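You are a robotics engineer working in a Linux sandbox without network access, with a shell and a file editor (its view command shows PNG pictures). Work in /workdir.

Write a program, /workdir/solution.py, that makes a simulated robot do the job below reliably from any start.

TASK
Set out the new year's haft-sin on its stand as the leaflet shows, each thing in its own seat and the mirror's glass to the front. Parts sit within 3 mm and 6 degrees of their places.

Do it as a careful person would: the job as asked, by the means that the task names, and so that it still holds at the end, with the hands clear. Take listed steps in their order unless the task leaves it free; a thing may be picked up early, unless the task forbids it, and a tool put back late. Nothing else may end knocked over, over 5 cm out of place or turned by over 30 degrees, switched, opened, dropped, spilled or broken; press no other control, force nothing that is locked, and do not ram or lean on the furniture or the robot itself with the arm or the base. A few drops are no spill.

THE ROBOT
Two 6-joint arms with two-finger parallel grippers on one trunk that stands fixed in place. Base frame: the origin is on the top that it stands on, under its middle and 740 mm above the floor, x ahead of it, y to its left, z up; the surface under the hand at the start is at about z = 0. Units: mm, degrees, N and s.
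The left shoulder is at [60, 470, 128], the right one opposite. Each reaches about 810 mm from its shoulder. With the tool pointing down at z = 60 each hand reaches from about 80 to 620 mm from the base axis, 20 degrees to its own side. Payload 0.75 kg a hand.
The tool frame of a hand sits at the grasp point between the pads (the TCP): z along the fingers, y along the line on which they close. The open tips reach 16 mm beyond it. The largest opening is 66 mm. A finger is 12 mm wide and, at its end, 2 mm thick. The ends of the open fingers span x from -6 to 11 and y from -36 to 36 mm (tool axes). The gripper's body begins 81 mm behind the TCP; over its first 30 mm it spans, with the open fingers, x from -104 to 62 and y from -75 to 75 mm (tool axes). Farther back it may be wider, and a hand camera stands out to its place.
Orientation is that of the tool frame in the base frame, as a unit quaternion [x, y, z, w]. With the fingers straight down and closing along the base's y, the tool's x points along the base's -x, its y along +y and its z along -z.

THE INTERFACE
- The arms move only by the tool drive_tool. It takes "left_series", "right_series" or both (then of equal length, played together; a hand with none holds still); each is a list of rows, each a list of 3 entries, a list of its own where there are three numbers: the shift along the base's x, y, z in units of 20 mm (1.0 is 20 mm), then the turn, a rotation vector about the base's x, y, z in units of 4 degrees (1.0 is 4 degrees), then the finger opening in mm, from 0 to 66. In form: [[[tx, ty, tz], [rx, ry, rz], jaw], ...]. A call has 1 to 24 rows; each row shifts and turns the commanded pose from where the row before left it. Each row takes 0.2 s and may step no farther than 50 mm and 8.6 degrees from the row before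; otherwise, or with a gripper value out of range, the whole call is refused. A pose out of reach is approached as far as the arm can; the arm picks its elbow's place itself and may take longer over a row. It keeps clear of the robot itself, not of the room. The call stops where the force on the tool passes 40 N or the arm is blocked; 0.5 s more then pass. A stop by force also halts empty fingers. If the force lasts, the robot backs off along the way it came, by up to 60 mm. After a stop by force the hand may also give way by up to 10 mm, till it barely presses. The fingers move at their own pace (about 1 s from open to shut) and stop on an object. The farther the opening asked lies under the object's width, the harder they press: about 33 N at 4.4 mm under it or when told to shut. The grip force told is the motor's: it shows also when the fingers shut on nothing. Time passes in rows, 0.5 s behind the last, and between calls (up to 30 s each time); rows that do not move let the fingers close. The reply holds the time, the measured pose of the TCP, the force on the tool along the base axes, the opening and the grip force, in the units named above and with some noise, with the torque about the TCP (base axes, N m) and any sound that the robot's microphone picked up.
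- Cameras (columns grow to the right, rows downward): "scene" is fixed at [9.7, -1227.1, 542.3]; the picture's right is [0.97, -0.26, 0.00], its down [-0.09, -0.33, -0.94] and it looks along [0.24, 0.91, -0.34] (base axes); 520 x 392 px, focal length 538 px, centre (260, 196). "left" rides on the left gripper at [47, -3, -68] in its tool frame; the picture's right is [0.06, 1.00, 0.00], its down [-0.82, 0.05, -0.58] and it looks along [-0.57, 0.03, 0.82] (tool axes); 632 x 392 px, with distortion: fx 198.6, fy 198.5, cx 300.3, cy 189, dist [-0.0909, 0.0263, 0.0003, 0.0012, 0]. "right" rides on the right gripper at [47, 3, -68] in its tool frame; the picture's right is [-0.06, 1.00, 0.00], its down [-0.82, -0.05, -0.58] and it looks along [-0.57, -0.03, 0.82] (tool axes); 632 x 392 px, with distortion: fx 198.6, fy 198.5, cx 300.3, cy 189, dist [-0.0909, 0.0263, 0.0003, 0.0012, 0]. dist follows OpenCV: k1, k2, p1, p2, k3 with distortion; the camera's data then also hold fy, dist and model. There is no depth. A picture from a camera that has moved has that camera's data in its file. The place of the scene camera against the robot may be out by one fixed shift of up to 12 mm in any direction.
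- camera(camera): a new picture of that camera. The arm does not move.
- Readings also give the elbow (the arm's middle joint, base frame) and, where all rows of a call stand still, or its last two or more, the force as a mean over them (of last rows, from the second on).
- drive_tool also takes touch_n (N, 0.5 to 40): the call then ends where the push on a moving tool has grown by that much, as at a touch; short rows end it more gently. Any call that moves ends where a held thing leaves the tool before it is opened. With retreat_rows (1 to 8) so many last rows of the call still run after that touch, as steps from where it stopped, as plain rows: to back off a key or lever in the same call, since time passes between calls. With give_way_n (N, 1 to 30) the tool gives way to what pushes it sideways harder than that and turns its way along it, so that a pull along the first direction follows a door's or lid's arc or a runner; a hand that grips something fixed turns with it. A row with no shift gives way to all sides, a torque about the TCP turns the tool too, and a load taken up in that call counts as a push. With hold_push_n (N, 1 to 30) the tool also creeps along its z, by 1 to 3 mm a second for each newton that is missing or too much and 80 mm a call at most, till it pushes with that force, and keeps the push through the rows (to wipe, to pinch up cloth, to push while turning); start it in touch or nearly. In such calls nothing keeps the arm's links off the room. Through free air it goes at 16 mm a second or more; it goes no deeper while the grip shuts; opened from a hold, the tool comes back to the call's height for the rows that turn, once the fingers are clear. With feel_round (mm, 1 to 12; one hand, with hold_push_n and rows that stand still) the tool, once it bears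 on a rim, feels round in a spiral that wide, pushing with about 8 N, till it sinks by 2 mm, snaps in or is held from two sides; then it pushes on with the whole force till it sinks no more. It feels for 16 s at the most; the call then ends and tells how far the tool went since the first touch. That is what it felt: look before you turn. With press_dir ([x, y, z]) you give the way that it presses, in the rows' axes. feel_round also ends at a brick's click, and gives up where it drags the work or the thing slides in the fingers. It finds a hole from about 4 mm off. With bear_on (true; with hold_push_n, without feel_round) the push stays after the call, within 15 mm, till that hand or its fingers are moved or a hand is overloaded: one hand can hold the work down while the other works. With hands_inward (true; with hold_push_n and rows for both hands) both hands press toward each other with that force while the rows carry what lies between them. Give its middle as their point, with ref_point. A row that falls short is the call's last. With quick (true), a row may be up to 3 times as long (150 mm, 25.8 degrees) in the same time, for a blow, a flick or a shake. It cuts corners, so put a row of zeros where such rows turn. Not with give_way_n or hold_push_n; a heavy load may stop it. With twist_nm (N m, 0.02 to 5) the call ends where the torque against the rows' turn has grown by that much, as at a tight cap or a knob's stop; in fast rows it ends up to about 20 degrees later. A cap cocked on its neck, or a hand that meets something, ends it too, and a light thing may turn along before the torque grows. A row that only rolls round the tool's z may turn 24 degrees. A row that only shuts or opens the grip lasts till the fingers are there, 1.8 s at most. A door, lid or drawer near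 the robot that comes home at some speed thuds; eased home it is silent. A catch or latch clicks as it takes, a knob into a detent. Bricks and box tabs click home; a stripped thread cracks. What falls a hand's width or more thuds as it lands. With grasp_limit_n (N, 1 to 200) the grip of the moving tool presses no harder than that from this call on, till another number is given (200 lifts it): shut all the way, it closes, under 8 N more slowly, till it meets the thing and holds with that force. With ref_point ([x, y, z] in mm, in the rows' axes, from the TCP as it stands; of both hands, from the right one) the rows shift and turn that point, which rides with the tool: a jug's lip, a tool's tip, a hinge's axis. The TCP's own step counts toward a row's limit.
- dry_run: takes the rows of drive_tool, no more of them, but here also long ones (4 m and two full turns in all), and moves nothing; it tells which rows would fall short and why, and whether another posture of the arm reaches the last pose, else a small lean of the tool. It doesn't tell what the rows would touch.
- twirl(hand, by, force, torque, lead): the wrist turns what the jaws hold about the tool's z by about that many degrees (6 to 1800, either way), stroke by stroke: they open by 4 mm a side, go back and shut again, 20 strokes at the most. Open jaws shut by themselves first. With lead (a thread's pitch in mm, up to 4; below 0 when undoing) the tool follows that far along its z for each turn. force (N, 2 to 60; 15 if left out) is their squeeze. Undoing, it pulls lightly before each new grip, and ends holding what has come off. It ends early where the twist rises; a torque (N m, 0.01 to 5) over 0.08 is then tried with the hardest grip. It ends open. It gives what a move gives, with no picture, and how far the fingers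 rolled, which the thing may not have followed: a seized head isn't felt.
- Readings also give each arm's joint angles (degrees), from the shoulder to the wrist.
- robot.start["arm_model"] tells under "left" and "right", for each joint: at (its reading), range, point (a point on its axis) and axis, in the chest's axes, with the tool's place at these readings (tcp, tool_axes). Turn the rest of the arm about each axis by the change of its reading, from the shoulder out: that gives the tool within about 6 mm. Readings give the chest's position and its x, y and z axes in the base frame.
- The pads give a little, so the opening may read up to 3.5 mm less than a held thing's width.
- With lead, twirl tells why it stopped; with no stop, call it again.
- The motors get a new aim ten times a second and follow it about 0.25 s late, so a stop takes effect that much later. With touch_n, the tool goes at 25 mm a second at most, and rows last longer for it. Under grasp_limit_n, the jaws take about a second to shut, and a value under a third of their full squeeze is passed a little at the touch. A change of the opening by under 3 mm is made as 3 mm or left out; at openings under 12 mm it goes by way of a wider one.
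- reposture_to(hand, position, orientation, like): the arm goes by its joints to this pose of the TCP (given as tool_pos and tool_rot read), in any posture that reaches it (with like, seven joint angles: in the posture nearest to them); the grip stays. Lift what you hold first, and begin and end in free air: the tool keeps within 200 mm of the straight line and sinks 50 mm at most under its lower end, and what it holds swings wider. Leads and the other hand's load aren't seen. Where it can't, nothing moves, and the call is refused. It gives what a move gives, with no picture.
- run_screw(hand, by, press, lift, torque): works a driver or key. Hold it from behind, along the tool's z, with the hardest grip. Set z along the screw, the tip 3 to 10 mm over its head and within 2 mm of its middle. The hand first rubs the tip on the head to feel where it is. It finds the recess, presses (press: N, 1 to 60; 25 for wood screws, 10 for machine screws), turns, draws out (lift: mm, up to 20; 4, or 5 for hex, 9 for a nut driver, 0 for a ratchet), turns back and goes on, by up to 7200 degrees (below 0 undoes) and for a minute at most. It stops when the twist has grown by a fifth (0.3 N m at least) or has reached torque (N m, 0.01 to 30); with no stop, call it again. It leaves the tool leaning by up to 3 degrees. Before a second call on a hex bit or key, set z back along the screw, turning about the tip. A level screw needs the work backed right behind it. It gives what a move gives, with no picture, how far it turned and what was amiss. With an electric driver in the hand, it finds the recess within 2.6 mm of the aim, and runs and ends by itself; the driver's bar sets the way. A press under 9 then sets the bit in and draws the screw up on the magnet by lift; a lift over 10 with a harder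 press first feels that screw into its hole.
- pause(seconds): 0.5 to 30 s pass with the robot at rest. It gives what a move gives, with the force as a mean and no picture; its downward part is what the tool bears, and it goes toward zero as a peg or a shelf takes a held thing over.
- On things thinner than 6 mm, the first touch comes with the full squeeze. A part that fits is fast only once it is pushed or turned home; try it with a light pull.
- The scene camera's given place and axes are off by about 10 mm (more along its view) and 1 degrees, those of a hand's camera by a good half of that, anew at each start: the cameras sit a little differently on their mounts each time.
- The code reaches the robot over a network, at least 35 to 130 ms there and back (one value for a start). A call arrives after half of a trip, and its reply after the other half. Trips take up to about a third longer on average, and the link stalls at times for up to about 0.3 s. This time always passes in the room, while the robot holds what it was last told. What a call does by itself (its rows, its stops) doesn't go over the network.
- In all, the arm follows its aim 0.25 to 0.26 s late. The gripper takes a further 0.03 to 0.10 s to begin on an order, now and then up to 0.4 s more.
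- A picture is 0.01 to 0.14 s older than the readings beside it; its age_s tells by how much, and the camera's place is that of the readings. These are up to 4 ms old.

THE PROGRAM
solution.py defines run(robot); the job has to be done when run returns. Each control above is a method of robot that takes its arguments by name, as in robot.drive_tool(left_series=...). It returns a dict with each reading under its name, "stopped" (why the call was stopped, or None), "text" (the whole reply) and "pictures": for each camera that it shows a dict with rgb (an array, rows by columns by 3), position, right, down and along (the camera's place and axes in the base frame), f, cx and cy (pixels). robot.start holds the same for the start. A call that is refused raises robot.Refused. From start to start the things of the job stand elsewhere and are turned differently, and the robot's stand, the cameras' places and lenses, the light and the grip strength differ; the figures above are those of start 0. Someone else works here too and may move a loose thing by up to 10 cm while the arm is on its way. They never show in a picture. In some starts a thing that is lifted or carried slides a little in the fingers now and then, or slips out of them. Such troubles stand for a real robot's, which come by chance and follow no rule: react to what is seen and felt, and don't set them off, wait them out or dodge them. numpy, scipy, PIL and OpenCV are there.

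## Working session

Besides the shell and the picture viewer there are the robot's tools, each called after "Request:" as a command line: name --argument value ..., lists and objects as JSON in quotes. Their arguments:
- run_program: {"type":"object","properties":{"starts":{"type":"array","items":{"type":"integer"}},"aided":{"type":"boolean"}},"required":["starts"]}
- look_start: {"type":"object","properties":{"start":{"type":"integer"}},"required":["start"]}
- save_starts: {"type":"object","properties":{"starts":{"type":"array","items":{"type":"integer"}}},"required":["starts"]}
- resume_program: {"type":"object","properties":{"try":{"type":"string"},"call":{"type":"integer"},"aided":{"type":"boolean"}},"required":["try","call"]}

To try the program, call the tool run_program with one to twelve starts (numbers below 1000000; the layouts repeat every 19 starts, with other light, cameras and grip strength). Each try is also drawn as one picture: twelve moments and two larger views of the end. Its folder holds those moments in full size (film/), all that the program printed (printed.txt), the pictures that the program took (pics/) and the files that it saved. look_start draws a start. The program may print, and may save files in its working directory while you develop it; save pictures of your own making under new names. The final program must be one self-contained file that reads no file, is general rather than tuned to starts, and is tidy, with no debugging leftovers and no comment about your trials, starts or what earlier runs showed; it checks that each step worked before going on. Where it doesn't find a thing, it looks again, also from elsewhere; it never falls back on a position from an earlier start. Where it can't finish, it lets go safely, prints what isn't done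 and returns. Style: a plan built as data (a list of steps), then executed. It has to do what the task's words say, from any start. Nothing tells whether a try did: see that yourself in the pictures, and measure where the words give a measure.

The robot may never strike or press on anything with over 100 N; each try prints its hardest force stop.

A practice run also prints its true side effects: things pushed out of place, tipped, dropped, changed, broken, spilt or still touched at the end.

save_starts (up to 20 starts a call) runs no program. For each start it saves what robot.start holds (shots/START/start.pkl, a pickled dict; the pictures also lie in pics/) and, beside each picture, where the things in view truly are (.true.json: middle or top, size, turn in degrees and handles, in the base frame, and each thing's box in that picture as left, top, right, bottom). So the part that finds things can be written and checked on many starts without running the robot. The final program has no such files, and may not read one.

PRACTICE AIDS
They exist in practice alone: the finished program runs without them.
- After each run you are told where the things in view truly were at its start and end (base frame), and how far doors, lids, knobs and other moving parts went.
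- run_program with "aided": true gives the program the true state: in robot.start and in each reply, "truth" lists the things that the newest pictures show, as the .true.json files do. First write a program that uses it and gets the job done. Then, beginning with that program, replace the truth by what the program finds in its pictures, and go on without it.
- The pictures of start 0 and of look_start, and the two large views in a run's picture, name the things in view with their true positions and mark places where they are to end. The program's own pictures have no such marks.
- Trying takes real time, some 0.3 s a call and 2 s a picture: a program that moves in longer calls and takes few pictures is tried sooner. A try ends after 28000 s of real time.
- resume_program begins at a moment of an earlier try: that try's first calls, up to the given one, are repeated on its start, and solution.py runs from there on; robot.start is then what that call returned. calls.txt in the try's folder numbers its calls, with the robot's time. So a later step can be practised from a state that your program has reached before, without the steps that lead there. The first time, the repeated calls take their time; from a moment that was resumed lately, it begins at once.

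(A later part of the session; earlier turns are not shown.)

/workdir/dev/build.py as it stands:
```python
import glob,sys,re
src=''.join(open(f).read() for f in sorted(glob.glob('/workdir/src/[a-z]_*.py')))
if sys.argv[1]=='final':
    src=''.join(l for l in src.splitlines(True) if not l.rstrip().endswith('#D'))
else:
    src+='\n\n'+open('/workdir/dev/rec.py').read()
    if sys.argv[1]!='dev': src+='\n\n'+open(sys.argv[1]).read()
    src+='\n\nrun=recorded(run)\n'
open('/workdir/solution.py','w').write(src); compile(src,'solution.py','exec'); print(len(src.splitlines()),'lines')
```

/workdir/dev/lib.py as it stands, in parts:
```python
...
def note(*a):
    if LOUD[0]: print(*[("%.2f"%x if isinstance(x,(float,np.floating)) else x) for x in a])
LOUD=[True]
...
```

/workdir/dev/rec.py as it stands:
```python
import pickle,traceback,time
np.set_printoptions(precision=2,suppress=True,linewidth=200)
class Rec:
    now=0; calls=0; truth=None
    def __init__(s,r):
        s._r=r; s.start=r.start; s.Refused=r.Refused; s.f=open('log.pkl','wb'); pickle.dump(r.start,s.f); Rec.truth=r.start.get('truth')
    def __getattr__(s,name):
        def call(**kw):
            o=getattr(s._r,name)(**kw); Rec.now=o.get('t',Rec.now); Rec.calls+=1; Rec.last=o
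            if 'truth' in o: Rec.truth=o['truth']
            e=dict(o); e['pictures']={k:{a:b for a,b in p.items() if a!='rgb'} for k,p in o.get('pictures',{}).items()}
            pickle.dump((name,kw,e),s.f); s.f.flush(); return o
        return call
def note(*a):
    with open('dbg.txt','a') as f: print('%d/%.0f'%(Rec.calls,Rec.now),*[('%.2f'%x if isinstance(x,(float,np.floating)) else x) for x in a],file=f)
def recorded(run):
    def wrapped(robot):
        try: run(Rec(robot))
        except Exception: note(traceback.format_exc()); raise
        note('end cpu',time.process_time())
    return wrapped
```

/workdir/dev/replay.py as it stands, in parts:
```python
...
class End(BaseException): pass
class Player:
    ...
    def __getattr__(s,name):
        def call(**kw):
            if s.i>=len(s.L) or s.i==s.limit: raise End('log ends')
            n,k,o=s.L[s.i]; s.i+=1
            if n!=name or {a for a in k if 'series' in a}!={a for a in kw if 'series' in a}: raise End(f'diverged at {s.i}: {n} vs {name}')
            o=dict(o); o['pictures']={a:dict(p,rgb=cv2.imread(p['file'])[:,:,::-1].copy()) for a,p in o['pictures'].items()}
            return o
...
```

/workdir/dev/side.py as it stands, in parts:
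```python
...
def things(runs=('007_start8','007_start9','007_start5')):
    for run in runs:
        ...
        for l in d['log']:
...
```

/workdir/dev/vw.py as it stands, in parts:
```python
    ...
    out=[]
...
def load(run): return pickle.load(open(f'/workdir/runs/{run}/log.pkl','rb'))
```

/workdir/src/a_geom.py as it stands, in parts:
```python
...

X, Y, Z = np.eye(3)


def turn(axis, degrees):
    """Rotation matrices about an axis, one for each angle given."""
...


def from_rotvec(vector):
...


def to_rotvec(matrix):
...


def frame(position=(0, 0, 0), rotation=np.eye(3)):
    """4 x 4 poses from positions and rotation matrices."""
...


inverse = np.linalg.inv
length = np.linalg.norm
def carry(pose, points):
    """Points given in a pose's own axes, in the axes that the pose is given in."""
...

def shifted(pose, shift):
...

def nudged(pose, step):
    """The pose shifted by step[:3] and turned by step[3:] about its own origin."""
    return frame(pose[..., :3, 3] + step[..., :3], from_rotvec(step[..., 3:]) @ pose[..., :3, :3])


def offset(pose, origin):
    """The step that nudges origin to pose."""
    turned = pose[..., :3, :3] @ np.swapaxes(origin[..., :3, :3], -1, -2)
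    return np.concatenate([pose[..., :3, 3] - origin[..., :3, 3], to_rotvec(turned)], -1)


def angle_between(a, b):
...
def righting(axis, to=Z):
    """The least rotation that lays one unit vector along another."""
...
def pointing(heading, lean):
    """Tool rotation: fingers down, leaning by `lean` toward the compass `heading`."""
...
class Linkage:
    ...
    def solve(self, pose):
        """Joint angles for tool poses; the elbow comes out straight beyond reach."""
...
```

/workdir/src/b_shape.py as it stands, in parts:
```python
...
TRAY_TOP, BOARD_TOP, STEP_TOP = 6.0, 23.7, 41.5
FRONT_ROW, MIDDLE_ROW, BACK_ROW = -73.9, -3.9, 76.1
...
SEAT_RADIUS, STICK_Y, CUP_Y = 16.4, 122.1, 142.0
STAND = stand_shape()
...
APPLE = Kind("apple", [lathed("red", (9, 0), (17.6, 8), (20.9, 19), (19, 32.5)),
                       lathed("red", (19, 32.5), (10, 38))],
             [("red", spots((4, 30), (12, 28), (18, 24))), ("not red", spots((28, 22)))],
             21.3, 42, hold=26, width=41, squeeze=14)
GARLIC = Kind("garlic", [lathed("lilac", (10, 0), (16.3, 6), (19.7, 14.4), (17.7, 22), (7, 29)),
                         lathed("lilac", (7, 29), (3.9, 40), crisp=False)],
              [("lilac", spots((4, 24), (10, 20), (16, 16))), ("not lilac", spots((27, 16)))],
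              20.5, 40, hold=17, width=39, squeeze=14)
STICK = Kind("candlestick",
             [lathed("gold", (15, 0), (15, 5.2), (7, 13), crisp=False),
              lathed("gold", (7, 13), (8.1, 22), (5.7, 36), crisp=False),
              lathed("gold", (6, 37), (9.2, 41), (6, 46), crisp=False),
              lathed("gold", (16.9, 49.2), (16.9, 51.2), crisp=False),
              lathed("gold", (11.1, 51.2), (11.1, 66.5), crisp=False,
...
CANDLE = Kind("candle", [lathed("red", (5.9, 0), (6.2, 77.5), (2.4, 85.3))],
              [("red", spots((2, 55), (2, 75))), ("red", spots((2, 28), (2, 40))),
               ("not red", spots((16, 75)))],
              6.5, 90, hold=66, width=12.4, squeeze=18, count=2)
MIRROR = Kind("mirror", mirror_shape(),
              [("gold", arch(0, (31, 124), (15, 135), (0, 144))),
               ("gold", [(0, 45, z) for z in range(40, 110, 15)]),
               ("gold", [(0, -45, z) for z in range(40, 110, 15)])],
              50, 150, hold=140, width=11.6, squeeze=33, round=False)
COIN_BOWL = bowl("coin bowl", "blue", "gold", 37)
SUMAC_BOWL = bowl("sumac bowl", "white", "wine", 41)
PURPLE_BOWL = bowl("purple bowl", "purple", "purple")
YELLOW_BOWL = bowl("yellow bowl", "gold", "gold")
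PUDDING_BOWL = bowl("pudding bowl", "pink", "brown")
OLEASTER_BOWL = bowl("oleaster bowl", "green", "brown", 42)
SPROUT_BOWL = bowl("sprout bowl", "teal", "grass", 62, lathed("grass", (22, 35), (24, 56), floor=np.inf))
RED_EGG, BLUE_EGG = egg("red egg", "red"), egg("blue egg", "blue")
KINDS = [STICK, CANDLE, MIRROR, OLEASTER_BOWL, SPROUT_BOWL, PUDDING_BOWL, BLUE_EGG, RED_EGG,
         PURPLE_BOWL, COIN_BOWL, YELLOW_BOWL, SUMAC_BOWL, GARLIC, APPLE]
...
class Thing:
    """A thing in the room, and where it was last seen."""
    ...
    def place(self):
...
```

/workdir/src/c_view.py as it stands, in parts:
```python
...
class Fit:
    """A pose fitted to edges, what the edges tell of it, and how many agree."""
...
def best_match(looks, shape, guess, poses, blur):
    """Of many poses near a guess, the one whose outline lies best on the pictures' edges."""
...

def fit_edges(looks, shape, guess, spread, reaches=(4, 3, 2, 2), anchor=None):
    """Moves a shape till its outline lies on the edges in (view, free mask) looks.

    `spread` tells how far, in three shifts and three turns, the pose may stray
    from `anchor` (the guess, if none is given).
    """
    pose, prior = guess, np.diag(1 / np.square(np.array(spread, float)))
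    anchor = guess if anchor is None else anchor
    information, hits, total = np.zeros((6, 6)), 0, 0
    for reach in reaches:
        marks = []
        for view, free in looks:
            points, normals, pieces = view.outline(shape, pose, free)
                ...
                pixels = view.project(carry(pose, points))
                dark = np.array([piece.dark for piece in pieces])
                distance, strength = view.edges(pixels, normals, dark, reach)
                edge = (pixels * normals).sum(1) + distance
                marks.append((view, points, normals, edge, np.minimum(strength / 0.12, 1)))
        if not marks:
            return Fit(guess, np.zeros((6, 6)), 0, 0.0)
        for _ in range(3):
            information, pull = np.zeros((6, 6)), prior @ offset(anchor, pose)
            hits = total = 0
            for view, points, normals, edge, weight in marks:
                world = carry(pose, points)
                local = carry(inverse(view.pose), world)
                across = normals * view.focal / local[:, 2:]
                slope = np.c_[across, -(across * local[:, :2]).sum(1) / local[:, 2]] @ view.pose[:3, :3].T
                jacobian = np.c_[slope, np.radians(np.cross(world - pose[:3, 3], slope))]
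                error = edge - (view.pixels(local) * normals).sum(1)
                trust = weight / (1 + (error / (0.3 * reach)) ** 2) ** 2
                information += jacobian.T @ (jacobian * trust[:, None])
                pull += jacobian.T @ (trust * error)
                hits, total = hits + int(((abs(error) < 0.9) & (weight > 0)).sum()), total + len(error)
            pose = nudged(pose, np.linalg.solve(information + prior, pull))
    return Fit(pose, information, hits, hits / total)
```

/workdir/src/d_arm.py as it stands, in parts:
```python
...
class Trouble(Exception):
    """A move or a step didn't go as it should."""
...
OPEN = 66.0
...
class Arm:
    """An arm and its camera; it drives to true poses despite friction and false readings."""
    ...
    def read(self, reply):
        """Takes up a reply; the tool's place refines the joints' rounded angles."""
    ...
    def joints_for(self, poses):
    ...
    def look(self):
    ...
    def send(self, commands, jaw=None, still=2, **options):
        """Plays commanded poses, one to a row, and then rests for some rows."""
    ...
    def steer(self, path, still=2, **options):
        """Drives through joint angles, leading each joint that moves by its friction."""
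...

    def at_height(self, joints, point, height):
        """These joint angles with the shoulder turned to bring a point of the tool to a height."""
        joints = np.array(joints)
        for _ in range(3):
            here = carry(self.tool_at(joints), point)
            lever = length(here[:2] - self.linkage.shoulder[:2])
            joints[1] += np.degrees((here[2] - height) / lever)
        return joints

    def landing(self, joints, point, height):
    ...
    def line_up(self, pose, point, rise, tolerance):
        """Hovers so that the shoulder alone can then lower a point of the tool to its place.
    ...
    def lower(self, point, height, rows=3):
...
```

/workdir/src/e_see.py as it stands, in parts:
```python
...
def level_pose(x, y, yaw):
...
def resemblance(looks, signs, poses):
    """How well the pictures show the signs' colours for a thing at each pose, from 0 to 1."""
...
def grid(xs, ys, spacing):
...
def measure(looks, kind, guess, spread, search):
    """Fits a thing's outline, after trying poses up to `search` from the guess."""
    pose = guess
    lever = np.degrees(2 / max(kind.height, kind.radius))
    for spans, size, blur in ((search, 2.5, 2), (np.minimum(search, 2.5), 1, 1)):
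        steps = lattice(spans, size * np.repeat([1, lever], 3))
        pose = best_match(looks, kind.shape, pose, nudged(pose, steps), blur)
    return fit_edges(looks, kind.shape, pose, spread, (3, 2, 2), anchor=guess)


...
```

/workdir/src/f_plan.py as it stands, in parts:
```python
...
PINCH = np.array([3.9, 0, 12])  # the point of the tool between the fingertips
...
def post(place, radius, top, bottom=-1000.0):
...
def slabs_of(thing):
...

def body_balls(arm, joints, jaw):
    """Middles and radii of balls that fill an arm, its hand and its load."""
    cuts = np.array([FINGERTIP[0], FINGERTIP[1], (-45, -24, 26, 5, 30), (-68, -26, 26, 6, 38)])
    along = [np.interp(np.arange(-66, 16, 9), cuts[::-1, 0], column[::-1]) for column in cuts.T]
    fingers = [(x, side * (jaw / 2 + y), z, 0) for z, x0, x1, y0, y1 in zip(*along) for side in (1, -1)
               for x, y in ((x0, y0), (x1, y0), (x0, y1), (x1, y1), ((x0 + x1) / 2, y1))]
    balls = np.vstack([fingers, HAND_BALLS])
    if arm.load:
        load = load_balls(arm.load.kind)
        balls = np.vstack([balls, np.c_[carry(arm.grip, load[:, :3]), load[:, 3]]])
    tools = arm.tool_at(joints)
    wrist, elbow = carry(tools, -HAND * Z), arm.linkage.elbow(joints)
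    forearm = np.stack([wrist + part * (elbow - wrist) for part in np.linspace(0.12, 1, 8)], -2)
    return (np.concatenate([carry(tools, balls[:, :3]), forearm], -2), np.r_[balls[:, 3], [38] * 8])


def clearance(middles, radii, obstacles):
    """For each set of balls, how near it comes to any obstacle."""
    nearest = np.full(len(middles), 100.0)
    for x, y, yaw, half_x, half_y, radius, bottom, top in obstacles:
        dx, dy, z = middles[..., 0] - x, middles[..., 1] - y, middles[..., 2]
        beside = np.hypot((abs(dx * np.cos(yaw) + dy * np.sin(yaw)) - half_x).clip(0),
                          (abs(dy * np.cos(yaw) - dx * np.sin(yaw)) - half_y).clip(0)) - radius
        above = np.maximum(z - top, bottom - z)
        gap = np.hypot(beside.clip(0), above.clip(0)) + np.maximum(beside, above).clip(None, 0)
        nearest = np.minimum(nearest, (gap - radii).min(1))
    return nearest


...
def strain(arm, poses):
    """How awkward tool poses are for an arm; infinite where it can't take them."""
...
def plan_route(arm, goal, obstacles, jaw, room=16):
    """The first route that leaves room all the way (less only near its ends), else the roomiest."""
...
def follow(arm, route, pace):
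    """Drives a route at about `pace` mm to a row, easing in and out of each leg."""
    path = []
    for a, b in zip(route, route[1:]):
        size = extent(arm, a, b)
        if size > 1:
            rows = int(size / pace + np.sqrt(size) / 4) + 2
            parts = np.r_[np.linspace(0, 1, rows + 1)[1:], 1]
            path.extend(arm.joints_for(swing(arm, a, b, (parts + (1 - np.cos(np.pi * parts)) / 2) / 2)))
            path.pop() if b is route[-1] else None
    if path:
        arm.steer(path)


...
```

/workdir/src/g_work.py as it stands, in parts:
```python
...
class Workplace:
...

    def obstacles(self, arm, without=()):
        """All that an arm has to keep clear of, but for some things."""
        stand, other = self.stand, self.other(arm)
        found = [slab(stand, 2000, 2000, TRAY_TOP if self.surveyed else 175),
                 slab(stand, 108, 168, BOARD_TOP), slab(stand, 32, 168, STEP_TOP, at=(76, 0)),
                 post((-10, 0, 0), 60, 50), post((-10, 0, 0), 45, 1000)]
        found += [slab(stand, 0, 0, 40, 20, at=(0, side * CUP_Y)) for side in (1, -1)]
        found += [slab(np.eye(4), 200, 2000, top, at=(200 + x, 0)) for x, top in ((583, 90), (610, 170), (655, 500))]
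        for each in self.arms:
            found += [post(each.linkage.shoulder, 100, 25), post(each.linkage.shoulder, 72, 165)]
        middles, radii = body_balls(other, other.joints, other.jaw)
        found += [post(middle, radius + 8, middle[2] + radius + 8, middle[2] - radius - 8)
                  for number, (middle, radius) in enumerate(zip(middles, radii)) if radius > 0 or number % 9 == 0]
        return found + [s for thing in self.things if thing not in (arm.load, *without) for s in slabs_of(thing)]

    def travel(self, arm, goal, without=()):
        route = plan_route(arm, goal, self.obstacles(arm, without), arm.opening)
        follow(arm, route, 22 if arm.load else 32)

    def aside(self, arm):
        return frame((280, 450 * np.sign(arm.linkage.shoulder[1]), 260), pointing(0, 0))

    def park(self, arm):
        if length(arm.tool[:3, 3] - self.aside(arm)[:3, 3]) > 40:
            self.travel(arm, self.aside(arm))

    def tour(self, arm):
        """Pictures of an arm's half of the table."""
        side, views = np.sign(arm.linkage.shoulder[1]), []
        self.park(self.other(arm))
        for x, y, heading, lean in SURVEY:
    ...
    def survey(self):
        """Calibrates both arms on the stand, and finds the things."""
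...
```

```bash
cd /workdir; python - <<'EOF'
import re
def sub(f,a,b):
    s=open(f).read(); assert s.count(a)==1,(f,a,s.count(a)); open(f,'w').write(s.replace(a,b))
# pivots
sub('src/a_geom.py','''def nudged(pose, step):
    """The pose shifted by step[:3] and turned by step[3:] about its own origin."""
    return frame(pose[..., :3, 3] + step[..., :3], from_rotvec(step[..., 3:]) @ pose[..., :3, :3])


def offset(pose, origin):
    """The step that nudges origin to pose."""
    turned = pose[..., :3, :3] @ np.swapaxes(origin[..., :3, :3], -1, -2)
    return np.concatenate([pose[..., :3, 3] - origin[..., :3, 3], to_rotvec(turned)], -1)
''','''def nudged(pose, step, pivot=ORIGIN):
    """The pose shifted by step[:3] and turned by step[3:] about a point of its own."""
    rotation = from_rotvec(step[..., 3:]) @ pose[..., :3, :3]
    return frame(carry(pose, pivot) + step[..., :3] - rotation @ pivot, rotation)


def offset(pose, origin, pivot=ORIGIN):
    """The step that nudges origin to pose."""
    turned = pose[..., :3, :3] @ np.swapaxes(origin[..., :3, :3], -1, -2)
    return np.concatenate([carry(pose, pivot) - carry(origin, pivot), to_rotvec(turned)], -1)
''')
sub('src/a_geom.py','X, Y, Z = np.eye(3)\n','X, Y, Z = np.eye(3)\nORIGIN = np.zeros(3)\n')
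sub('src/c_view.py','def fit_edges(looks, shape, guess, spread, reaches=(4, 3, 2, 2), anchor=None):','def fit_edges(looks, shape, guess, spread, reaches, anchor=None, pivot=ORIGIN):')
sub('src/c_view.py','''    `spread` tells how far, in three shifts and three turns, the pose may stray
    from `anchor` (the guess, if none is given).''','''    `spread` tells how far, in three shifts and three turns about the pivot, the
    pose may stray from `anchor` (the guess, if none is given).''')
sub('src/c_view.py','prior @ offset(anchor, pose)','prior @ offset(anchor, pose, pivot)')
sub('src/c_view.py','np.cross(world - pose[:3, 3], slope)','np.cross(world - carry(pose, pivot), slope)')
sub('src/c_view.py','pose = nudged(pose, np.linalg.solve(information + prior, pull))','pose = nudged(pose, np.linalg.solve(information + prior, pull), pivot)')
sub('src/e_see.py','''    pose = guess
    lever = np.degrees(2 / max(kind.height, kind.radius))''','''    pose, pivot = guess, Z * kind.hold
    lever = np.degrees(2 / max(kind.height, kind.radius))''')
sub('src/e_see.py','pose = best_match(looks, kind.shape, pose, nudged(pose, steps), blur)\n    return fit_edges(looks, kind.shape, pose, spread, (3, 2, 2), anchor=guess)','pose = best_match(looks, kind.shape, pose, nudged(pose, steps, pivot), blur)\n    return fit_edges(looks, kind.shape, pose, spread, (3, 2, 2), guess, pivot)')
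sub('src/f_plan.py','''            path.pop() if b is route[-1] else None
    if path:
        arm.steer(path)''','''    if path:
        arm.steer(path[:-1])''')
# per-obstacle gaps
sub('src/f_plan.py','''def clearance(middles, radii, obstacles):
    """For each set of balls, how near it comes to any obstacle."""
    nearest = np.full(len(middles), 100.0)
''','''def gaps(middles, radii, obstacles):
    """For each obstacle, how near each set of balls comes to it."""
    found = []
''')
sub('src/f_plan.py','''        nearest = np.minimum(nearest, (gap - radii).min(1))
    return nearest
''','''        found.append((gap - radii).min(1))
    return np.array(found)


def clearance(middles, radii, obstacles):
    return gaps(middles, radii, obstacles).min(0)
''')
sub('src/f_plan.py','def body_balls(arm, joints, jaw):','def body_balls(arm, joints, jaw, loaded=True):')
sub('src/f_plan.py','    if arm.load:\n        load = load_balls','    if arm.load and loaded:\n        load = load_balls')
sub('src/d_arm.py','''    def at_height(self, joints, point, height):''','''    def glide(self, goal, pace=9, **options):
        """Drives straight to a pose, by about `pace` mm to a row."""
        step = offset(goal, self.tool)
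        rows = int(length(step * np.repeat([1, 4], 3)) / pace) + 2
        self.steer(self.joints_for(nudged(self.tool, np.outer(np.arange(1, rows + 1) / rows, step))), **options)

    def set_jaw(self, jaw, **options):
        self.send([], jaw, still=3, **options)

    def at_height(self, joints, point, height):''')
sub('src/g_work.py','''    def obstacles(self, arm, without=()):
        """All that an arm has to keep clear of, but for some things."""
        stand, other = self.stand, self.other(arm)
''','''    def fixtures(self):
        """The stand, the furniture and the robot's own trunk, as obstacles."""
        stand = self.stand
''')
sub('src/g_work.py','''        middles, radii = body_balls(other, other.joints, other.jaw)
        found += [post(middle, radius + 8, middle[2] + radius + 8, middle[2] - radius - 8)
                  for number, (middle, radius) in enumerate(zip(middles, radii)) if radius > 0 or number % 9 == 0]
        return found + [s for thing in self.things if thing not in (arm.load, *without) for s in slabs_of(thing)]

    def travel(self, arm, goal, without=()):
        route = plan_route(arm, goal, self.obstacles(arm, without), arm.opening)
''','''        return found

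    def clutter(self, *without):
        """The fixtures and all things but some, as obstacles."""
        return self.fixtures() + [s for thing in self.things if thing not in without for s in slabs_of(thing)]

    def obstacles(self, arm):
        """All that an arm has to keep clear of, the other arm included."""
        other = self.other(arm)
        middles, radii = body_balls(other, other.joints, other.jaw)
        return self.clutter(arm.load) + [
            post(middle, radius + 8, middle[2] + radius + 8, middle[2] - radius - 8)
            for number, (middle, radius) in enumerate(zip(middles, radii)) if radius > 0 or number % 9 == 0]

    def travel(self, arm, goal):
        route = plan_route(arm, goal, self.obstacles(arm), max(arm.opening, arm.jaw))
''')
EOF
cat > src/h_job.py <<'EOF'


# ------------------------------------------------------------------- the job

@dataclass(eq=False)
class Step:
    """One thing to set out: its foot's place on the stand, or in what an earlier step set there."""
    name: str
    kind: Kind
    place: tuple
    depth: float
    base: str = None


def in_board(name, kind, x, y):
    return Step(name, kind, (x, y, BOARD_TOP - SEAT_DEPTH), SEAT_DEPTH)


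SEAT_DEPTH = 5.0
PLAN = [
    Step("left candlestick", STICK, (BACK_ROW, STICK_Y, STEP_TOP - SEAT_DEPTH), SEAT_DEPTH),
    Step("right candlestick", STICK, (BACK_ROW, -STICK_Y, STEP_TOP - SEAT_DEPTH), SEAT_DEPTH),
    Step("left candle", CANDLE, (0, 0, 52.5), 14, base="left candlestick"),
    Step("right candle", CANDLE, (0, 0, 52.5), 14, base="right candlestick"),
    Step("mirror", MIRROR, (BACK_ROW, 0, STEP_TOP - 17), 17),
    in_board("oleaster bowl", OLEASTER_BOWL, MIDDLE_ROW, -76),
    in_board("sprout bowl", SPROUT_BOWL, MIDDLE_ROW, 0),
    in_board("pudding bowl", PUDDING_BOWL, MIDDLE_ROW, 76),
    Step("blue egg", BLUE_EGG, (0, -CUP_Y, 28), 10),
    Step("red egg", RED_EGG, (0, CUP_Y, 28), 10),
    in_board("purple bowl", PURPLE_BOWL, FRONT_ROW, -114),
    in_board("coin bowl", COIN_BOWL, FRONT_ROW, -38),
    in_board("yellow bowl", YELLOW_BOWL, FRONT_ROW, 38),
    in_board("sumac bowl", SUMAC_BOWL, FRONT_ROW, 114),
    Step("garlic", GARLIC, (0, 0, 12), 10, base="purple bowl"),
    Step("apple", APPLE, (0, 0, 12), 10, base="yellow bowl"),
]

LEANS = np.arange(-20, 56, 5)
SPINS = frame(rotation=turn(Z, np.arange(0, 360, 10)))
RELAY = ((70, 180), (-130, 131))  # where one arm may set a thing down for the other
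RELAY_COST = 7.0


def grips(kind):
    """The ways to hold a kind of thing, as its poses in the tool's axes, and what each costs."""
    heading, lean = np.array(list(itertools.product([0] if kind.round else [90, -90], LEANS))).T
    tools = frame(Z * kind.hold, pointing(heading, lean)) @ frame(-PINCH)
    return inverse(tools), (lean / 18) ** 2


def upright(pose, pivot=ORIGIN):
    return nudged(pose, np.r_[ORIGIN, to_rotvec(righting(pose[:3, 2]))], pivot)


def turned_like(seat, pose, kind):
    """The seat's pose for a thing, with a round one keeping the way that it is turned."""
    if not kind.round:
        return seat
    return frame(seat[:3, 3], righting(pose[:3, 2], seat[:3, 2]) @ pose[:3, :3])


class Job(Workplace):
    """Carries things to their seats."""

    def __init__(self, robot):
        super().__init__(robot)
        self.done = {}

    def seat(self, step):
        base = self.done[step.base].pose if step.base else self.stand
        return base @ frame(step.place)

    def stances(self, arm, kind, pose, grip, obstacles):
        """For each grip, the best tool pose that holds a thing at a pose, and what it costs."""
        tools = pose @ (SPINS if kind.round else SPINS[:1]) @ inverse(grip)[:, None]
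        cost = np.maximum(strain(arm, tools), strain(arm, shifted(tools, Z * 45)) - 2)
        near = cost < 25
        if near.any():
            balls = body_balls(arm, arm.joints_for(tools[near]), min(kind.width + 12, OPEN), loaded=False)
            gap = gaps(*balls, obstacles)
            cost[near] += np.where(gap.min(0) > 1, (((14 - gap) / 5).clip(0) ** 2).sum(0), np.inf)
        cost[~near] = np.inf
        best = cost.argmin(1)
        return tools[np.arange(len(grip)), best], cost.min(1)

    def choose(self, thing, seat):
        """(cost, arm, grip, where to) for the best way to bring a thing to, or toward, its seat."""
        kind, obstacles = thing.kind, self.clutter(thing)
        grip, price = grips(kind)
        take, give = ({arm: self.stances(arm, kind, pose, grip, obstacles)[1] for arm in self.arms}
                      for pose in (upright(thing.pose), seat))
        ways = []
        for arm in self.arms:
            cost = price + take[arm] + give[arm]
            ways.append((cost.min(), arm, grip[cost.argmin()], None))
        if min(way[0] for way in ways) > RELAY_COST and kind not in (CANDLE, MIRROR):
            places = grid(*RELAY, 22)
            room = clearance(places[:, None] + Z * 45, kind.radius, obstacles[1:])
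            places = places[np.argsort(abs(places[:, 1]) / 10 - room.clip(0, 40))[:5]]
            for spot in frame(places):
                stop = {arm: self.stances(arm, kind, spot, grip, obstacles)[1] for arm in self.arms}
                for arm in self.arms:
                    cost = price + take[arm] + stop[arm]
                    rest = min((price + stop[other] + give[other]).min() for other in self.arms)
                    ways.append((cost.min() + rest + RELAY_COST, arm, grip[cost.argmin()], spot))
        best = min(ways, key=lambda way: way[0])
        note('choose',kind.name,best[1].side,best[0],'direct',ways[0][0],ways[1][0],'lean',angle_between(best[2][:3,2],-Z),None if best[3] is None else best[3][:3,3]) #D
        return best

    def stance(self, arm, thing, pose, grip):
        tools, cost = self.stances(arm, thing.kind, pose, grip[None], self.clutter(thing))
        note('  stance',cost,arm.joints_for(tools[0])) #D
        if np.isinf(cost[0]):
            raise Trouble(f"the {arm.side} hand has no room for the {thing.kind.name}")
        return tools[0]

    def unhidden(self, view, thing):
        """A look at a thing: the view, and its pixels that no nearer thing covers."""
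        eye = view.pose[:3, 3]
        nearer = [t for t in self.things if t is not thing and (
            thing is None or length(t.place[:2] - eye[:2]) < length(thing.place[:2] - eye[:2])
            or any(t is arm.load for arm in self.arms))]
        return view, view.unhidden((t.kind.shape, t.pose) for t in nearer)

    def watch(self, view, thing, search):
        """Measures a loose thing anew; tells whether it was there."""
        kind, looks = thing.kind, [self.unhidden(view, thing)]
        fit = measure(looks, kind, thing.pose, [8, 8, 4, 2, 2, 0.01 if kind.round else 5], [search, search, 2.5, 0, 0, 0])
        colours = resemblance(looks, kind.signs, fit.pose[None])[0]
        note('  watch',kind.name,fit.share,fit.hits,colours,offset(fit.pose,thing.pose,Z*kind.hold),fit.pose[:3,3],truth(kind,fit.pose)) #D
        if fit.share * colours < 0.15:
            return False
        thing.pose = fit.pose
        return True

    def watch_load(self, arm, view, search):
        """Measures how the thing lies in the hand; tells whether it is there."""
        kind, close = arm.load.kind, copy.copy(view)
        close.pose, close.tool = arm.eye(), np.eye(4)
        looks = [(close, close.unhidden())]
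        fit = measure(looks, kind, arm.grip, [3, 1, 3, 1.5, 4, 1.5], [search, 0, search, 0, search, 0])
        note('  load',fit.share,fit.hits,offset(fit.pose,arm.grip,Z*kind.hold),carry(fit.pose,Z*kind.hold),truth(kind,view.tool@fit.pose)) #D
        if fit.share > 0.3:
            arm.grip = fit.pose
        arm.load.pose = view.tool @ arm.grip
        return fit.share > 0.3

    def drift(self, view):
        """How the room seems shifted from here, going by the stand."""
        fit = fit_edges([self.unhidden(view, None)], STAND, self.stand, [3, 3, 3, 0.5, 0.5, 0.5], (5, 4, 3, 2, 2))
        note('  drift',fit.share,fit.hits,offset(fit.pose,self.stand)) #D
        return fit.pose @ inverse(self.stand)

    def hover(self, kind):
        return kind.height - kind.hold + 32

    def pick(self, arm, thing, grip):
        kind = thing.kind
        self.park(self.other(arm))
        arm.jaw = min(kind.width + 22, OPEN)
        tool = self.stance(arm, thing, upright(thing.pose, Z * kind.hold), grip)
        self.travel(arm, shifted(tool, Z * self.hover(kind)))
        for rise, search in ((self.hover(kind) - 16, 10), (0, 2.5)):
            if not self.watch(arm.look(), thing, search):
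                raise Trouble(f"the {kind.name} isn't where it was")
            tool = turned_like(upright(thing.pose, Z * kind.hold), tool @ grip, kind) @ inverse(grip)
            for _ in range(3):
                arm.glide(shifted(tool, Z * rise))
                miss = offset(shifted(tool, Z * rise), arm.tool, PINCH)
                note('  glide',miss) #D
                if length(miss[:3]) < 1.8:
                    break
        arm.set_jaw(0, grasp_limit_n=kind.squeeze)
        note('  shut',arm.opening,Rec.last[arm.side+'_finger_force']) #D
        if not -6 < arm.opening - kind.width < 4:
            raise Trouble(f"the {kind.name} wasn't gripped")
        arm.load, arm.grip = thing, inverse(arm.tool) @ thing.pose
        arm.grip[1, 3] -= carry(arm.grip, Z * kind.hold)[1]
        arm.glide(shifted(arm.tool, Z * 38))
        self.watch_load(arm, arm.look(), 2.5)

    def put(self, arm, seat, depth, base=None):
        thing, kind = arm.load, arm.load.kind
        self.travel(arm, shifted(self.stance(arm, thing, seat, arm.grip), Z * (depth + 30)))
        for rounds in range(4):
            view = arm.look()
            self.watch_load(arm, view, 2.5)
            drift = self.drift(view)
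            here = drift @ seat
            if base:
                fit = measure([self.unhidden(view, base)], base.kind, drift @ base.pose, [1, 1, 0.5, 0.3, 0.3, 0.01], [0] * 6)
                note('  base',fit.share,fit.hits,offset(fit.pose,drift@base.pose)) #D
                here = fit.pose @ inverse(base.pose) @ seat
            tool = turned_like(here, thing.pose, kind) @ inverse(arm.grip)
            foot, entry = arm.grip[:3, 3], here[2, 3] + depth
            miss = here[:2, 3] - arm.landing(arm.joints, foot, entry)
            note('  aim',miss,'up',thing.place[2]-entry) #D
            if rounds and length(miss) < 0.8:
                break
            arm.line_up(shifted(tool, Z * depth), foot, 8, 0.5)
        arm.lower(foot, here[2, 3] - 3, rows=5)
        note('  down',carry(arm.tool,foot)-here[:3,3]) #D
        view = arm.look() #D
        self.watch_load(arm, view, 2.5) #D
        note('  seen',carry(inverse(self.drift(view)@seat),thing.place)) #D
        arm.set_jaw(kind.width + 10)
        arm.load, thing.pose = None, turned_like(seat, thing.pose, kind)
        arm.glide(shifted(arm.tool, Z * self.hover(kind)))

    def check(self, view, thing, seat):
        """Whether a view shows a thing in its seat."""
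        kind, drift = thing.kind, self.drift(view)
        guess = drift @ turned_like(seat, thing.pose, kind)
        fit = measure([self.unhidden(view, thing)], kind, guess, [3, 3, 3, 3, 3, 0.01 if kind.round else 3], [2.5, 2.5, 2.5, 0, 0, 0])
        miss = offset(fit.pose, guess)
        thing.pose = inverse(drift) @ fit.pose
        note('  check',fit.share,fit.hits,miss,truth(kind,fit.pose)) #D
        return True

    def perform(self, step):
        seat = self.seat(step)
        loose = [t for t in self.things if t.kind is step.kind and t not in self.done.values()]
        thing = min(loose, key=lambda t: length(t.place - seat[:3, 3]))
        for _ in range(3):
            _, arm, grip, spot = self.choose(thing, seat)
            self.pick(arm, thing, grip)
            if spot is None:
                self.put(arm, seat, step.depth, self.done.get(step.base))
                self.check(arm.look(), thing, seat)
                self.done[step.name] = thing
                return
            self.put(arm, spot, 0)


def run(robot):
    job = Job(robot)
    job.survey()
    for step in PLAN:
        note('STEP',step.name) #D
        job.perform(step)
    for arm in job.arms:
        job.park(arm)
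EOF
cat >> dev/rec.py <<'EOF'
def truth(kind,pose):
    T=Rec.truth
    if isinstance(T,dict): T=T.get('things')
    if not T: return ''
    key={'red egg':'red wooden','blue egg':'blue wooden','candle':'red candle'}.get(kind.name,kind.name)
    c=[t for t in T if key in t['name'] and 'holder' not in t['name']]
    if not c: return 'T-'
    t=min(c,key=lambda t:length(np.array(t['centre'][:2])-pose[:2,3]))
    return 'T %g,%g,%g t%g'%(*t['centre'][:2],t['foot_top_z'][0],t['tilt'])
EOF
cat > dev/plan_off.py <<'EOF'
import sys,time,json; sys.path.insert(0,'/workdir/dev')
from lib import *
LOUD[0]=False
P=Player('012_start1'); J=Job(P); 
try: J.survey()
except End as e: print(e)
print([(t.kind.name,t.place.round()) for t in J.things][:2])
EOF
time python dev/plan_off.py
```

```text
diverged at 43: drive_tool vs drive_tool
[]
real	0m2.583s
user	0m2.415s
sys	0m0.328s
```

```bash
cd /workdir; python - <<'EOF'
s=open('dev/replay.py').read()
a=s[s.index("            if s.i>=len(s.L)"):s.index("            o=dict(o); o['pictures']")]
s=s.replace(a,'''            if s.i>=len(s.L) or (s.limit and s.i>=s.limit): raise End('log ends')
            if name=='camera':
                while s.i<len(s.L)-1 and s.L[s.i][0]!='camera': s.i+=1
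            n,k,o=s.L[s.i]
            if name=='drive_tool' and (n!=name or {a for a in k if 'series' in a}!={a for a in kw if 'series' in a}): return s.last
            s.i+=1
            while name=='drive_tool' and len(next(v for a,v in k.items() if 'series' in a))==24 and s.L[s.i][0]==name and len(next(v for a,v in kw.items() if 'series' in a))<24 and len(next(v for a,v in s.L[s.i][1].items() if 'series' in a))<3: n,k,o=s.L[s.i]; s.i+=1
            if n!=name or k.get('camera')!=kw.get('camera'): raise End(f'diverged at {s.i}: {n} vs {name}')
            if name!='camera': s.last=o
''')
open('dev/replay.py','w').write(s)
EOF
cat > dev/fake.py <<'EOF'
"""kinematic dry run of the planner over the layouts"""
import sys,time,json,glob; sys.path.insert(0,'/workdir/dev')
import lib
from lib import *
KEY={'red egg':'red wooden','blue egg':'blue wooden','candle':'red candle'}
def layout(n):
    T={}
    for f in glob.glob(f'/workdir/shots/{n}/pics/*.true.json'):
        for t in json.load(open(f))['things']: T[(t['name'],*t['centre'][:2])]=t
    T=list(T.values())
    try: T=json.load(open('/workdir/dev/layouts.json'))[str(n)]
    except Exception: pass
    things=[Thing(k,frame((*t['centre'][:2],max(t['foot_top_z'][0],0)))) for t in T for k in KINDS if KEY.get(k.name,k.name) in t['name'] and 'holder' not in t['name']]
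    y0=[t.place[1]+285 for t in things if t.kind is MIRROR][0]
    return things,level_pose(336,y0,0)
class Fake:
    def __init__(s,n):
        s.start=pickle.load(open(f'/workdir/shots/{n}/start.pkl','rb')); s.rows=0
    def pause(s,**k): return s.start
    def camera(s,camera): return s.start
def send(self,commands,jaw=None,still=2,**o):
    self.jaw=self.jaw if jaw is None else min(jaw,OPEN); self.opening=self.jaw if self.jaw else (self.load.kind.width if self.load else W[0])
    self.robot.rows+=len(commands)+still+3
def steer(self,path,still=2,**o):
    path=np.atleast_2d(path); self.joints=path[-1]; send(self,path)
W=[0]
Arm.send=send; Arm.steer=steer; Arm.look=lambda s: type('V',(),dict(tool=s.tool))()
def watch(s,v,t,*a,**k): W[0]=t.kind.width; return True
def watch_load(s,arm,v,*a): arm.load.pose=arm.tool@arm.grip; return True
Job.watch=watch; Job.watch_load=watch_load; Job.drift=lambda s,v:np.eye(4); Job.check=lambda *a:True; Job.unhidden=lambda *a:None
lib.measure=lambda looks,kind,guess,*a,**k:Fit(guess,None,100,1.)
lib.truth=lambda *a:''
lib.Rec=type('R',(),dict(last={'left_finger_force':0,'right_finger_force':0}))
log=[]
lib.note=lambda *a:log.append(a)
for n in map(int,sys.argv[2:]):
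    t0=time.time(); R=Fake(n); J=Job(R); J.things,J.stand=layout(n); J.surveyed=True; out=[]
    for arm in J.arms: arm.joints=arm.joints_for(J.aside(arm))
    for st in PLAN:
        log.clear()
        if not [t for t in J.things if t.kind is st.kind and t not in J.done.values()] or (st.base and st.base not in J.done): out.append('-'); continue
        err=''
        try: J.perform(st)
        except Trouble as e:
            err=' !!'+str(e); t=min([t for t in J.things if t.kind is st.kind and t not in J.done.values()],key=lambda t:length(t.place-J.seat(st)[:3,3])); t.pose=J.seat(st); J.done[st.name]=t
            for arm in J.arms: arm.load=None; arm.joints=arm.joints_for(J.aside(arm))
        ch=[l for l in log if l[0]=='choose']; sp=min([l[2] for l in log if l[0]=='  route']+[9])
        out.append(st.name[:7]+':'+'>'.join('%s%.0f/%.0f'%(l[2][0],l[3],l[8]) for l in ch)+(' sp%.0f'%sp if sp<-.5 else '')+err)
        if sys.argv[1] in st.name:
            for l in log: print(*[("%.2f"%x if isinstance(x,(float,np.floating)) else x) for x in l])
    print(n,'y0',J.stand[1,3],'%.0fs cpu, %d s sim |'%(time.time()-t0,R.rows*.2),'  '.join(out),flush=True)
EOF
(python dev/fake.py NONE 0 1 2 3 4 5 6 7 8 9 > /tmp/f1.txt 2>&1 &  python dev/fake.py NONE 10 11 12 13 14 15 16 17 18 > /tmp/f2.txt 2>&1; wait; cat /tmp/f1.txt /tmp/f2.txt)
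```

```text
0 y0 10.0 18s cpu, 492 s sim | left ca:l0/5  right c:l7/0>r0/5  left ca:l9/40  right c:r1/15  mirror:r6/30  -  sprout :l1/15  pudding:r7/20  blue eg:l8/0>r1/0  red egg:l1/0  purple :r0/0  coin bo:l1/10  yellow :l0/0  sumac b:r5/25  garlic:linf/20 !!the left hand has no room for the garlic  apple:l6/0
1 y0 110.0 8s cpu, 409 s sim | left ca:l0/0  -  left ca:l4/30  -  mirror:r14/50  oleaste:r1/15  sprout :l1/10  pudding:r8/0>l1/15  blue eg:l3/15  red egg:l1/0  purple :r0/5  coin bo:l1/0  yellow :l0/0  sumac b:l2/15  garlic:linf/20 !!the left hand has no room for the garlic  apple:l7/0
2 y0 10.0 18s cpu, 472 s sim | left ca:l0/5  right c:l7/0>r0/5  left ca:l9/40  right c:r1/15  mirror:r6/30  oleaste:r1/5  sprout :l1/15  pudding:r7/20  blue eg:r19/45 sp-2  red egg:l1/0  purple :r0/0  coin bo:l2/15  yellow :l0/0  sumac b:l1/15  garlic:linf/20 !!the left hand has no room for the garlic  apple:l6/0
3 y0 10.0 17s cpu, 528 s sim | left ca:l0/5  right c:l7/5>r0/5  left ca:l9/40  right c:r1/15  mirror:r6/30  oleaste:r1/5  sprout :l2/15  pudding:r7/20  blue eg:l8/0>r1/0  red egg:l1/0  purple :r0/0  coin bo:l2/20  yellow :l0/0  sumac b:r5/25  garlic:linf/20 !!the left hand has no room for the garlic  apple:l6/0
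4 y0 60.0 15s cpu, 516 s sim | left ca:l1/15  right c:l6/30  left ca:l6/35  right c:r2/25  mirror:r10/40  oleaste:r1/15  sprout :l1/10  pudding:r8/0>l1/15  blue eg:l6/25  red egg:l1/0  purple :r0/0  coin bo:l2/15  yellow :l0/0  sumac b:r7/0>l0/5  garlic:linf/20 sp-5 !!the left hand has no room for the garlic  apple:l6/0
5 y0 110.0 8s cpu, 468 s sim | left ca:l1/10  right c:l3/25  left ca:l4/30  right c:r4/30  mirror:r18/50  oleaste:r2/15  sprout :l1/10  pudding:r8/0>l1/15  blue eg:l3/15  red egg:l1/0  purple :r0/5  coin bo:l1/0  yellow :l0/0  sumac b:l0/5  garlic:linf/20 !!the left hand has no room for the garlic  apple:l6/0
6 y0 60.0 7s cpu, 432 s sim | left ca:l3/25  right c:l6/30  left ca:l6/35  right c:r2/25  mirror:r10/40  oleaste:r1/15  sprout :l1/10  pudding:r9/10>l1/15  blue eg:l6/25  red egg:l1/0  purple :r0/0  coin bo:l1/0  yellow :l0/0  sumac b:l0/5  garlic:linf/20 !!the left hand has no room for the garlic  -
7 y0 10.0 14s cpu, 483 s sim | left ca:l1/15  right c:r8/35  left ca:l9/40  right c:r1/15  mirror:r6/30  oleaste:r1/5  sprout :l1/15  pudding:r7/20  blue eg:l8/0>r1/0  red egg:l1/0  purple :r0/0  coin bo:l2/10  yellow :l0/0  sumac b:r5/25  garlic:linf/20 !!the left hand has no room for the garlic  apple:l6/0
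8 y0 10.0 8s cpu, 470 s sim | left ca:l5/30  right c:l7/0>r0/5  left ca:l9/40  right c:r1/15  mirror:r6/30  oleaste:r1/5  sprout :l1/15  pudding:r7/20  blue eg:l8/0>r1/0  red egg:l1/0  purple :r0/0  coin bo:l2/10  -  sumac b:r5/25  garlic:linf/20 !!the left hand has no room for the garlic  -
9 y0 -40.0 10s cpu, 484 s sim | left ca:l0/10  right c:l8/10>r0/0  left ca:r8/35  right c:r0/10  mirror:r4/20  oleaste:r1/5  sprout :l14/35 sp-inf !!the left arm has no clear way  pudding:r4/10  blue eg:l8/0>r1/0  red egg:l1/0  purple :r0/0  coin bo:l3/20  yellow :l0/5  sumac b:r2/15  garlic:linf/20 !!the left hand has no room for the garlic  apple:l7/0
10 y0 110.0 9s cpu, 453 s sim | left ca:l0/5  right c:l3/20  left ca:l4/30  right c:r4/30  mirror:r18/50  oleaste:r1/15  sprout :l1/10  pudding:r8/0>l1/15  blue eg:l3/15  red egg:l1/0  purple :r0/5  coin bo:l1/0  yellow :l0/0  sumac b:l1/15  garlic:linf/20 !!the left hand has no room for the garlic  apple:l6/0
11 y0 10.0 25s cpu, 526 s sim | left ca:l5/30  right c:l7/0>r0/5  left ca:l9/40  right c:r1/15  mirror:r6/30  oleaste:r1/5  sprout :l1/15  pudding:r7/20  blue eg:l11/15>r1/0  red egg:l1/0  purple :r0/0  coin bo:l2/10  yellow :l0/0  sumac b:r5/25  garlic:linf/20 !!the left hand has no room for the garlic  apple:l7/0
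12 y0 10.0 24s cpu, 523 s sim | left ca:l5/30  right c:l7/0>r0/10  left ca:l9/40  right c:r1/15  mirror:r6/30  oleaste:r1/5  sprout :l1/15  pudding:r7/20  blue eg:l8/0>r1/0  red egg:l1/0  purple :r0/0  coin bo:l2/20  yellow :l0/0  sumac b:r5/25  garlic:linf/20 !!the left hand has no room for the garlic  apple:l6/0
13 y0 10.0 8s cpu, 525 s sim | left ca:l1/15  right c:l7/5>r0/5  left ca:l9/40  right c:r1/15  mirror:r6/30  oleaste:r1/5  sprout :l1/15  pudding:l6/25  blue eg:l8/0>r1/0  red egg:l1/0  purple :r0/0  coin bo:l2/10  yellow :l0/0  sumac b:r6/25  garlic:linf/20 !!the left hand has no room for the garlic  apple:l6/0
14 y0 10.0 14s cpu, 504 s sim | left ca:l0/5  right c:r7/25  left ca:l9/40  right c:r1/15  mirror:r6/30  oleaste:r1/5  sprout :l1/15  pudding:r7/20  blue eg:l8/0>r1/0  red egg:l1/0  purple :r0/0  coin bo:l2/10  yellow :l0/0  sumac b:r5/25  garlic:linf/20 !!the left hand has no room for the garlic  apple:l11/0
15 y0 10.0 16s cpu, 498 s sim | left ca:l0/10  right c:l8/10>r0/5  left ca:l9/40  right c:r1/15  mirror:r6/30  oleaste:r1/5  sprout :l1/15  pudding:r7/20  blue eg:l8/30  red egg:l1/0  purple :r0/0  coin bo:l2/15  yellow :l0/0  sumac b:r5/25  garlic:linf/20 !!the left hand has no room for the garlic  apple:l9/0
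16 y0 10.0 15s cpu, 409 s sim | left ca:l1/20  right c:l8/35  left ca:l9/40  right c:r1/15  mirror:r6/30  -  sprout :r1/15  pudding:r7/20  blue eg:l8/0>r1/0  red egg:l1/0  purple :r0/0  coin bo:l1/10  yellow :l0/0  sumac b:r5/25  garlic:linf/20 !!the left hand has no room for the garlic  -
17 y0 10.0 21s cpu, 508 s sim | left ca:l6/30  right c:l7/5>r0/5  left ca:l9/40  right c:r1/15  mirror:r6/30  oleaste:r1/5  sprout :l1/15  pudding:r7/20  blue eg:l9/15>r1/0  red egg:l1/0  purple :r0/0  coin bo:l2/10  yellow :l0/0  sumac b:l3/20  garlic:linf/20 !!the left hand has no room for the garlic  apple:l6/0
18 y0 10.0 9s cpu, 490 s sim | left ca:l1/15  right c:r5/30  left ca:l9/40  right c:r1/15  mirror:r6/30  oleaste:r1/5  sprout :l1/15  pudding:r7/20  blue eg:l11/10>r1/0  red egg:l1/0  purple :r0/0  coin bo:l2/10  yellow :l0/0  sumac b:r5/25  garlic:linf/20 !!the left hand has no room for the garlic  apple:l6/0
```

```bash
cd /workdir; ls -la src; python - <<'EOF'
def sub(f,a,b):
    s=open(f).read(); assert s.count(a)==1,(f,a,s.count(a)); open(f,'w').write(s.replace(a,b))
sub('src/b_shape.py','20.5, 40, hold=17, width=39, squeeze=14)','20.5, 40, hold=34, width=11, squeeze=14)')
EOF
cat > dev/ed.py <<'EOF'
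def sub(f,a,b):
    f='/workdir/'+f; s=open(f).read(); assert s.count(a)==1,(f,a[:80],s.count(a)); open(f,'w').write(s.replace(a,b))
EOF
cat > dev/x_try.py <<'EOF'
def run(robot):
    job=Job(robot); job.survey()
    for step in PLAN:
        note('STEP',step.name)
        try: job.perform(step)
        except Exception as e:
            note('FAILED',traceback.format_exc()[-300:])
            if any(a.load for a in job.arms) or 'stopped' in str(e): return
            for a in job.arms:
                if a.jaw<5: a.set_jaw(OPEN); a.glide(shifted(a.tool,Z*50))
    for arm in job.arms: job.park(arm)
EOF
python dev/build.py dev/x_try.py
```

```text
total 92
drwxr-xr-x 2 agent agent  4096 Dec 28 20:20 .
drwxr-xr-x 9 agent agent  4096 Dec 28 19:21 ..
-rw-r--r-- 1 agent agent  5301 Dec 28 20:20 a_geom.py
-rw-r--r-- 1 agent agent  8202 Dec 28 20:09 b_shape.py
-rw-r--r-- 1 agent agent 12866 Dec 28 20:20 c_view.py
-rw-r--r-- 1 agent agent  7307 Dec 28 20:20 d_arm.py
-rw-r--r-- 1 agent agent  7771 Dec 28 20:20 e_see.py
-rw-r--r-- 1 agent agent  9056 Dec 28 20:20 f_plan.py
-rw-r--r-- 1 agent agent  5013 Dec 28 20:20 g_work.py
-rw-r--r-- 1 agent agent 11491 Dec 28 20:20 h_job.py
1439 lines
```

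Request:
run_program --starts '[1,8]' --aided true

```text
start 1: the program ran to its end; ended at 779 s after 481 calls; force stops 0; side effects: none; picture: runs/013_start1/film.png
truly, at the start (base frame, mm): white sumac bowl middle [137.0, -113.0, 21.0], turned -33.0 degrees; small yellow bowl middle [134.0, 339.0, 17.0], turned -120.0 degrees; blue coin bowl middle [399.0, 420.0, 25.0], turned -115.0 degrees; small purple bowl middle [143.0, -294.0, 17.0], turned 154.0 degrees; pink pudding bowl middle [422.0, -248.0, 23.0], turned -175.0 degrees; teal sprout bowl middle [243.0, 340.0, 37.0], turned 58.0 degrees; green oleaster bowl middle [280.0, -127.0, 27.0], turned 137.0 degrees; small red apple middle [508.0, 410.0, 26.0], turned 113.0 degrees; garlic bulb middle [435.0, -112.0, 26.0], turned -90.0 degrees; red wooden egg middle [351.0, 548.0, 24.0], turned 155.0 degrees; blue wooden egg middle [513.0, 268.0, 30.0], turned 124.0 degrees; arched mirror middle [505.0, -175.0, 81.0], turned -90.0 degrees; brass candlestick middle [510.0, 348.0, 40.0], turned 8.0 degrees; red candle middle [510.0, 35.0, 49.0], turned -90.0 degrees; red candle middle [510.0, -35.0, 49.0], turned -90.0 degrees; haft-sin stand middle [336.0, 110.0, 24.0], turned -90.0 degrees
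truly, at the end (base frame, mm): white sumac bowl middle [137.0, -113.0, 21.0], turned -33.0 degrees; small yellow bowl middle [261.0, 149.0, 32.0], turned -120.0 degrees; blue coin bowl middle [261.0, 72.0, 34.0], turned -135.0 degrees; small purple bowl middle [261.0, -5.0, 32.0], turned 114.0 degrees; pink pudding bowl middle [331.0, 187.0, 32.0], turned -172.0 degrees; teal sprout bowl middle [337.0, 111.0, 48.0], turned 35.0 degrees; green oleaster bowl middle [332.0, 33.0, 36.0], turned 125.0 degrees; small red apple middle [508.0, 410.0, 26.0], turned 113.0 degrees; garlic bulb middle [435.0, -111.0, 26.0], turned -91.0 degrees; red wooden egg middle [336.0, 252.0, 53.0], turned 85.0 degrees; blue wooden egg middle [336.0, -32.0, 53.0], turned 91.0 degrees; arched mirror middle [505.0, -175.0, 81.0], turned -90.0 degrees; brass candlestick middle [411.0, 232.0, 67.0], turned 7.0 degrees; red candle middle [411.0, 232.0, 127.0], turned -81.0 degrees; brass candlestick middle [412.0, -12.0, 67.0], turned 144.0 degrees; red candle middle [412.0, -12.0, 127.0], turned -98.0 degrees

start 8: the program ran to its end; ended at 684 s after 410 calls; force stops 0; side effects: none; picture: runs/013_start8/film.png
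truly, at the start (base frame, mm): white sumac bowl middle [445.0, -299.0, 27.0], turned -111.0 degrees; blue coin bowl middle [158.0, 331.0, 19.0], turned -73.0 degrees; small purple bowl middle [324.0, -388.0, 19.0], turned 147.0 degrees; pink pudding bowl middle [246.0, -211.0, 23.0], turned -26.0 degrees; teal sprout bowl middle [265.0, 235.0, 37.0], turned -90.0 degrees; green oleaster bowl middle [355.0, -215.0, 27.0], turned -90.0 degrees; small red apple middle [168.0, 148.0, 20.0], turned 72.0 degrees; garlic bulb middle [426.0, -216.0, 26.0], turned -135.0 degrees; red wooden egg middle [337.0, 223.0, 30.0], turned 132.0 degrees; blue wooden egg middle [301.0, 339.0, 30.0], turned 79.0 degrees; arched mirror middle [505.0, -275.0, 81.0], turned -90.0 degrees; brass candlestick middle [443.0, 463.0, 34.0], turned 179.0 degrees; red candle middle [510.0, -65.0, 49.0], turned -90.0 degrees; brass candlestick middle [512.0, 7.0, 40.0], turned -149.0 degrees; red candle middle [510.0, -135.0, 49.0], turned -90.0 degrees; haft-sin stand middle [336.0, 10.0, 24.0], turned -90.0 degrees
truly, at the end (base frame, mm): white sumac bowl middle [446.0, -298.0, 27.0], turned -113.0 degrees; small yellow bowl middle [262.0, 49.0, 32.0], turned -61.0 degrees; blue coin bowl middle [262.0, -27.0, 34.0], turned -83.0 degrees; small purple bowl middle [262.0, -105.0, 32.0], turned -172.0 degrees; pink pudding bowl middle [331.0, 87.0, 32.0], turned -55.0 degrees; teal sprout bowl middle [271.0, 274.0, 37.0], turned -94.0 degrees; green oleaster bowl middle [331.0, -67.0, 36.0], turned -30.0 degrees; small red apple middle [168.0, 148.0, 20.0], turned 72.0 degrees; garlic bulb middle [426.0, -216.0, 26.0], turned -135.0 degrees; red wooden egg middle [336.0, 152.0, 53.0],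 turned 104.0 degrees; blue wooden egg middle [154.0, -45.0, 17.0], turned -10.0 degrees; arched mirror middle [505.0, -275.0, 81.0], turned -90.0 degrees; brass candlestick middle [426.0, -81.0, 55.0], turned 99.0 degrees; red candle middle [413.0, 132.0, 127.0], turned -58.0 degrees; brass candlestick middle [413.0, 132.0, 67.0], turned -167.0 degrees; red candle middle [370.0, -180.0, 12.0], turned -114.0 degrees
```

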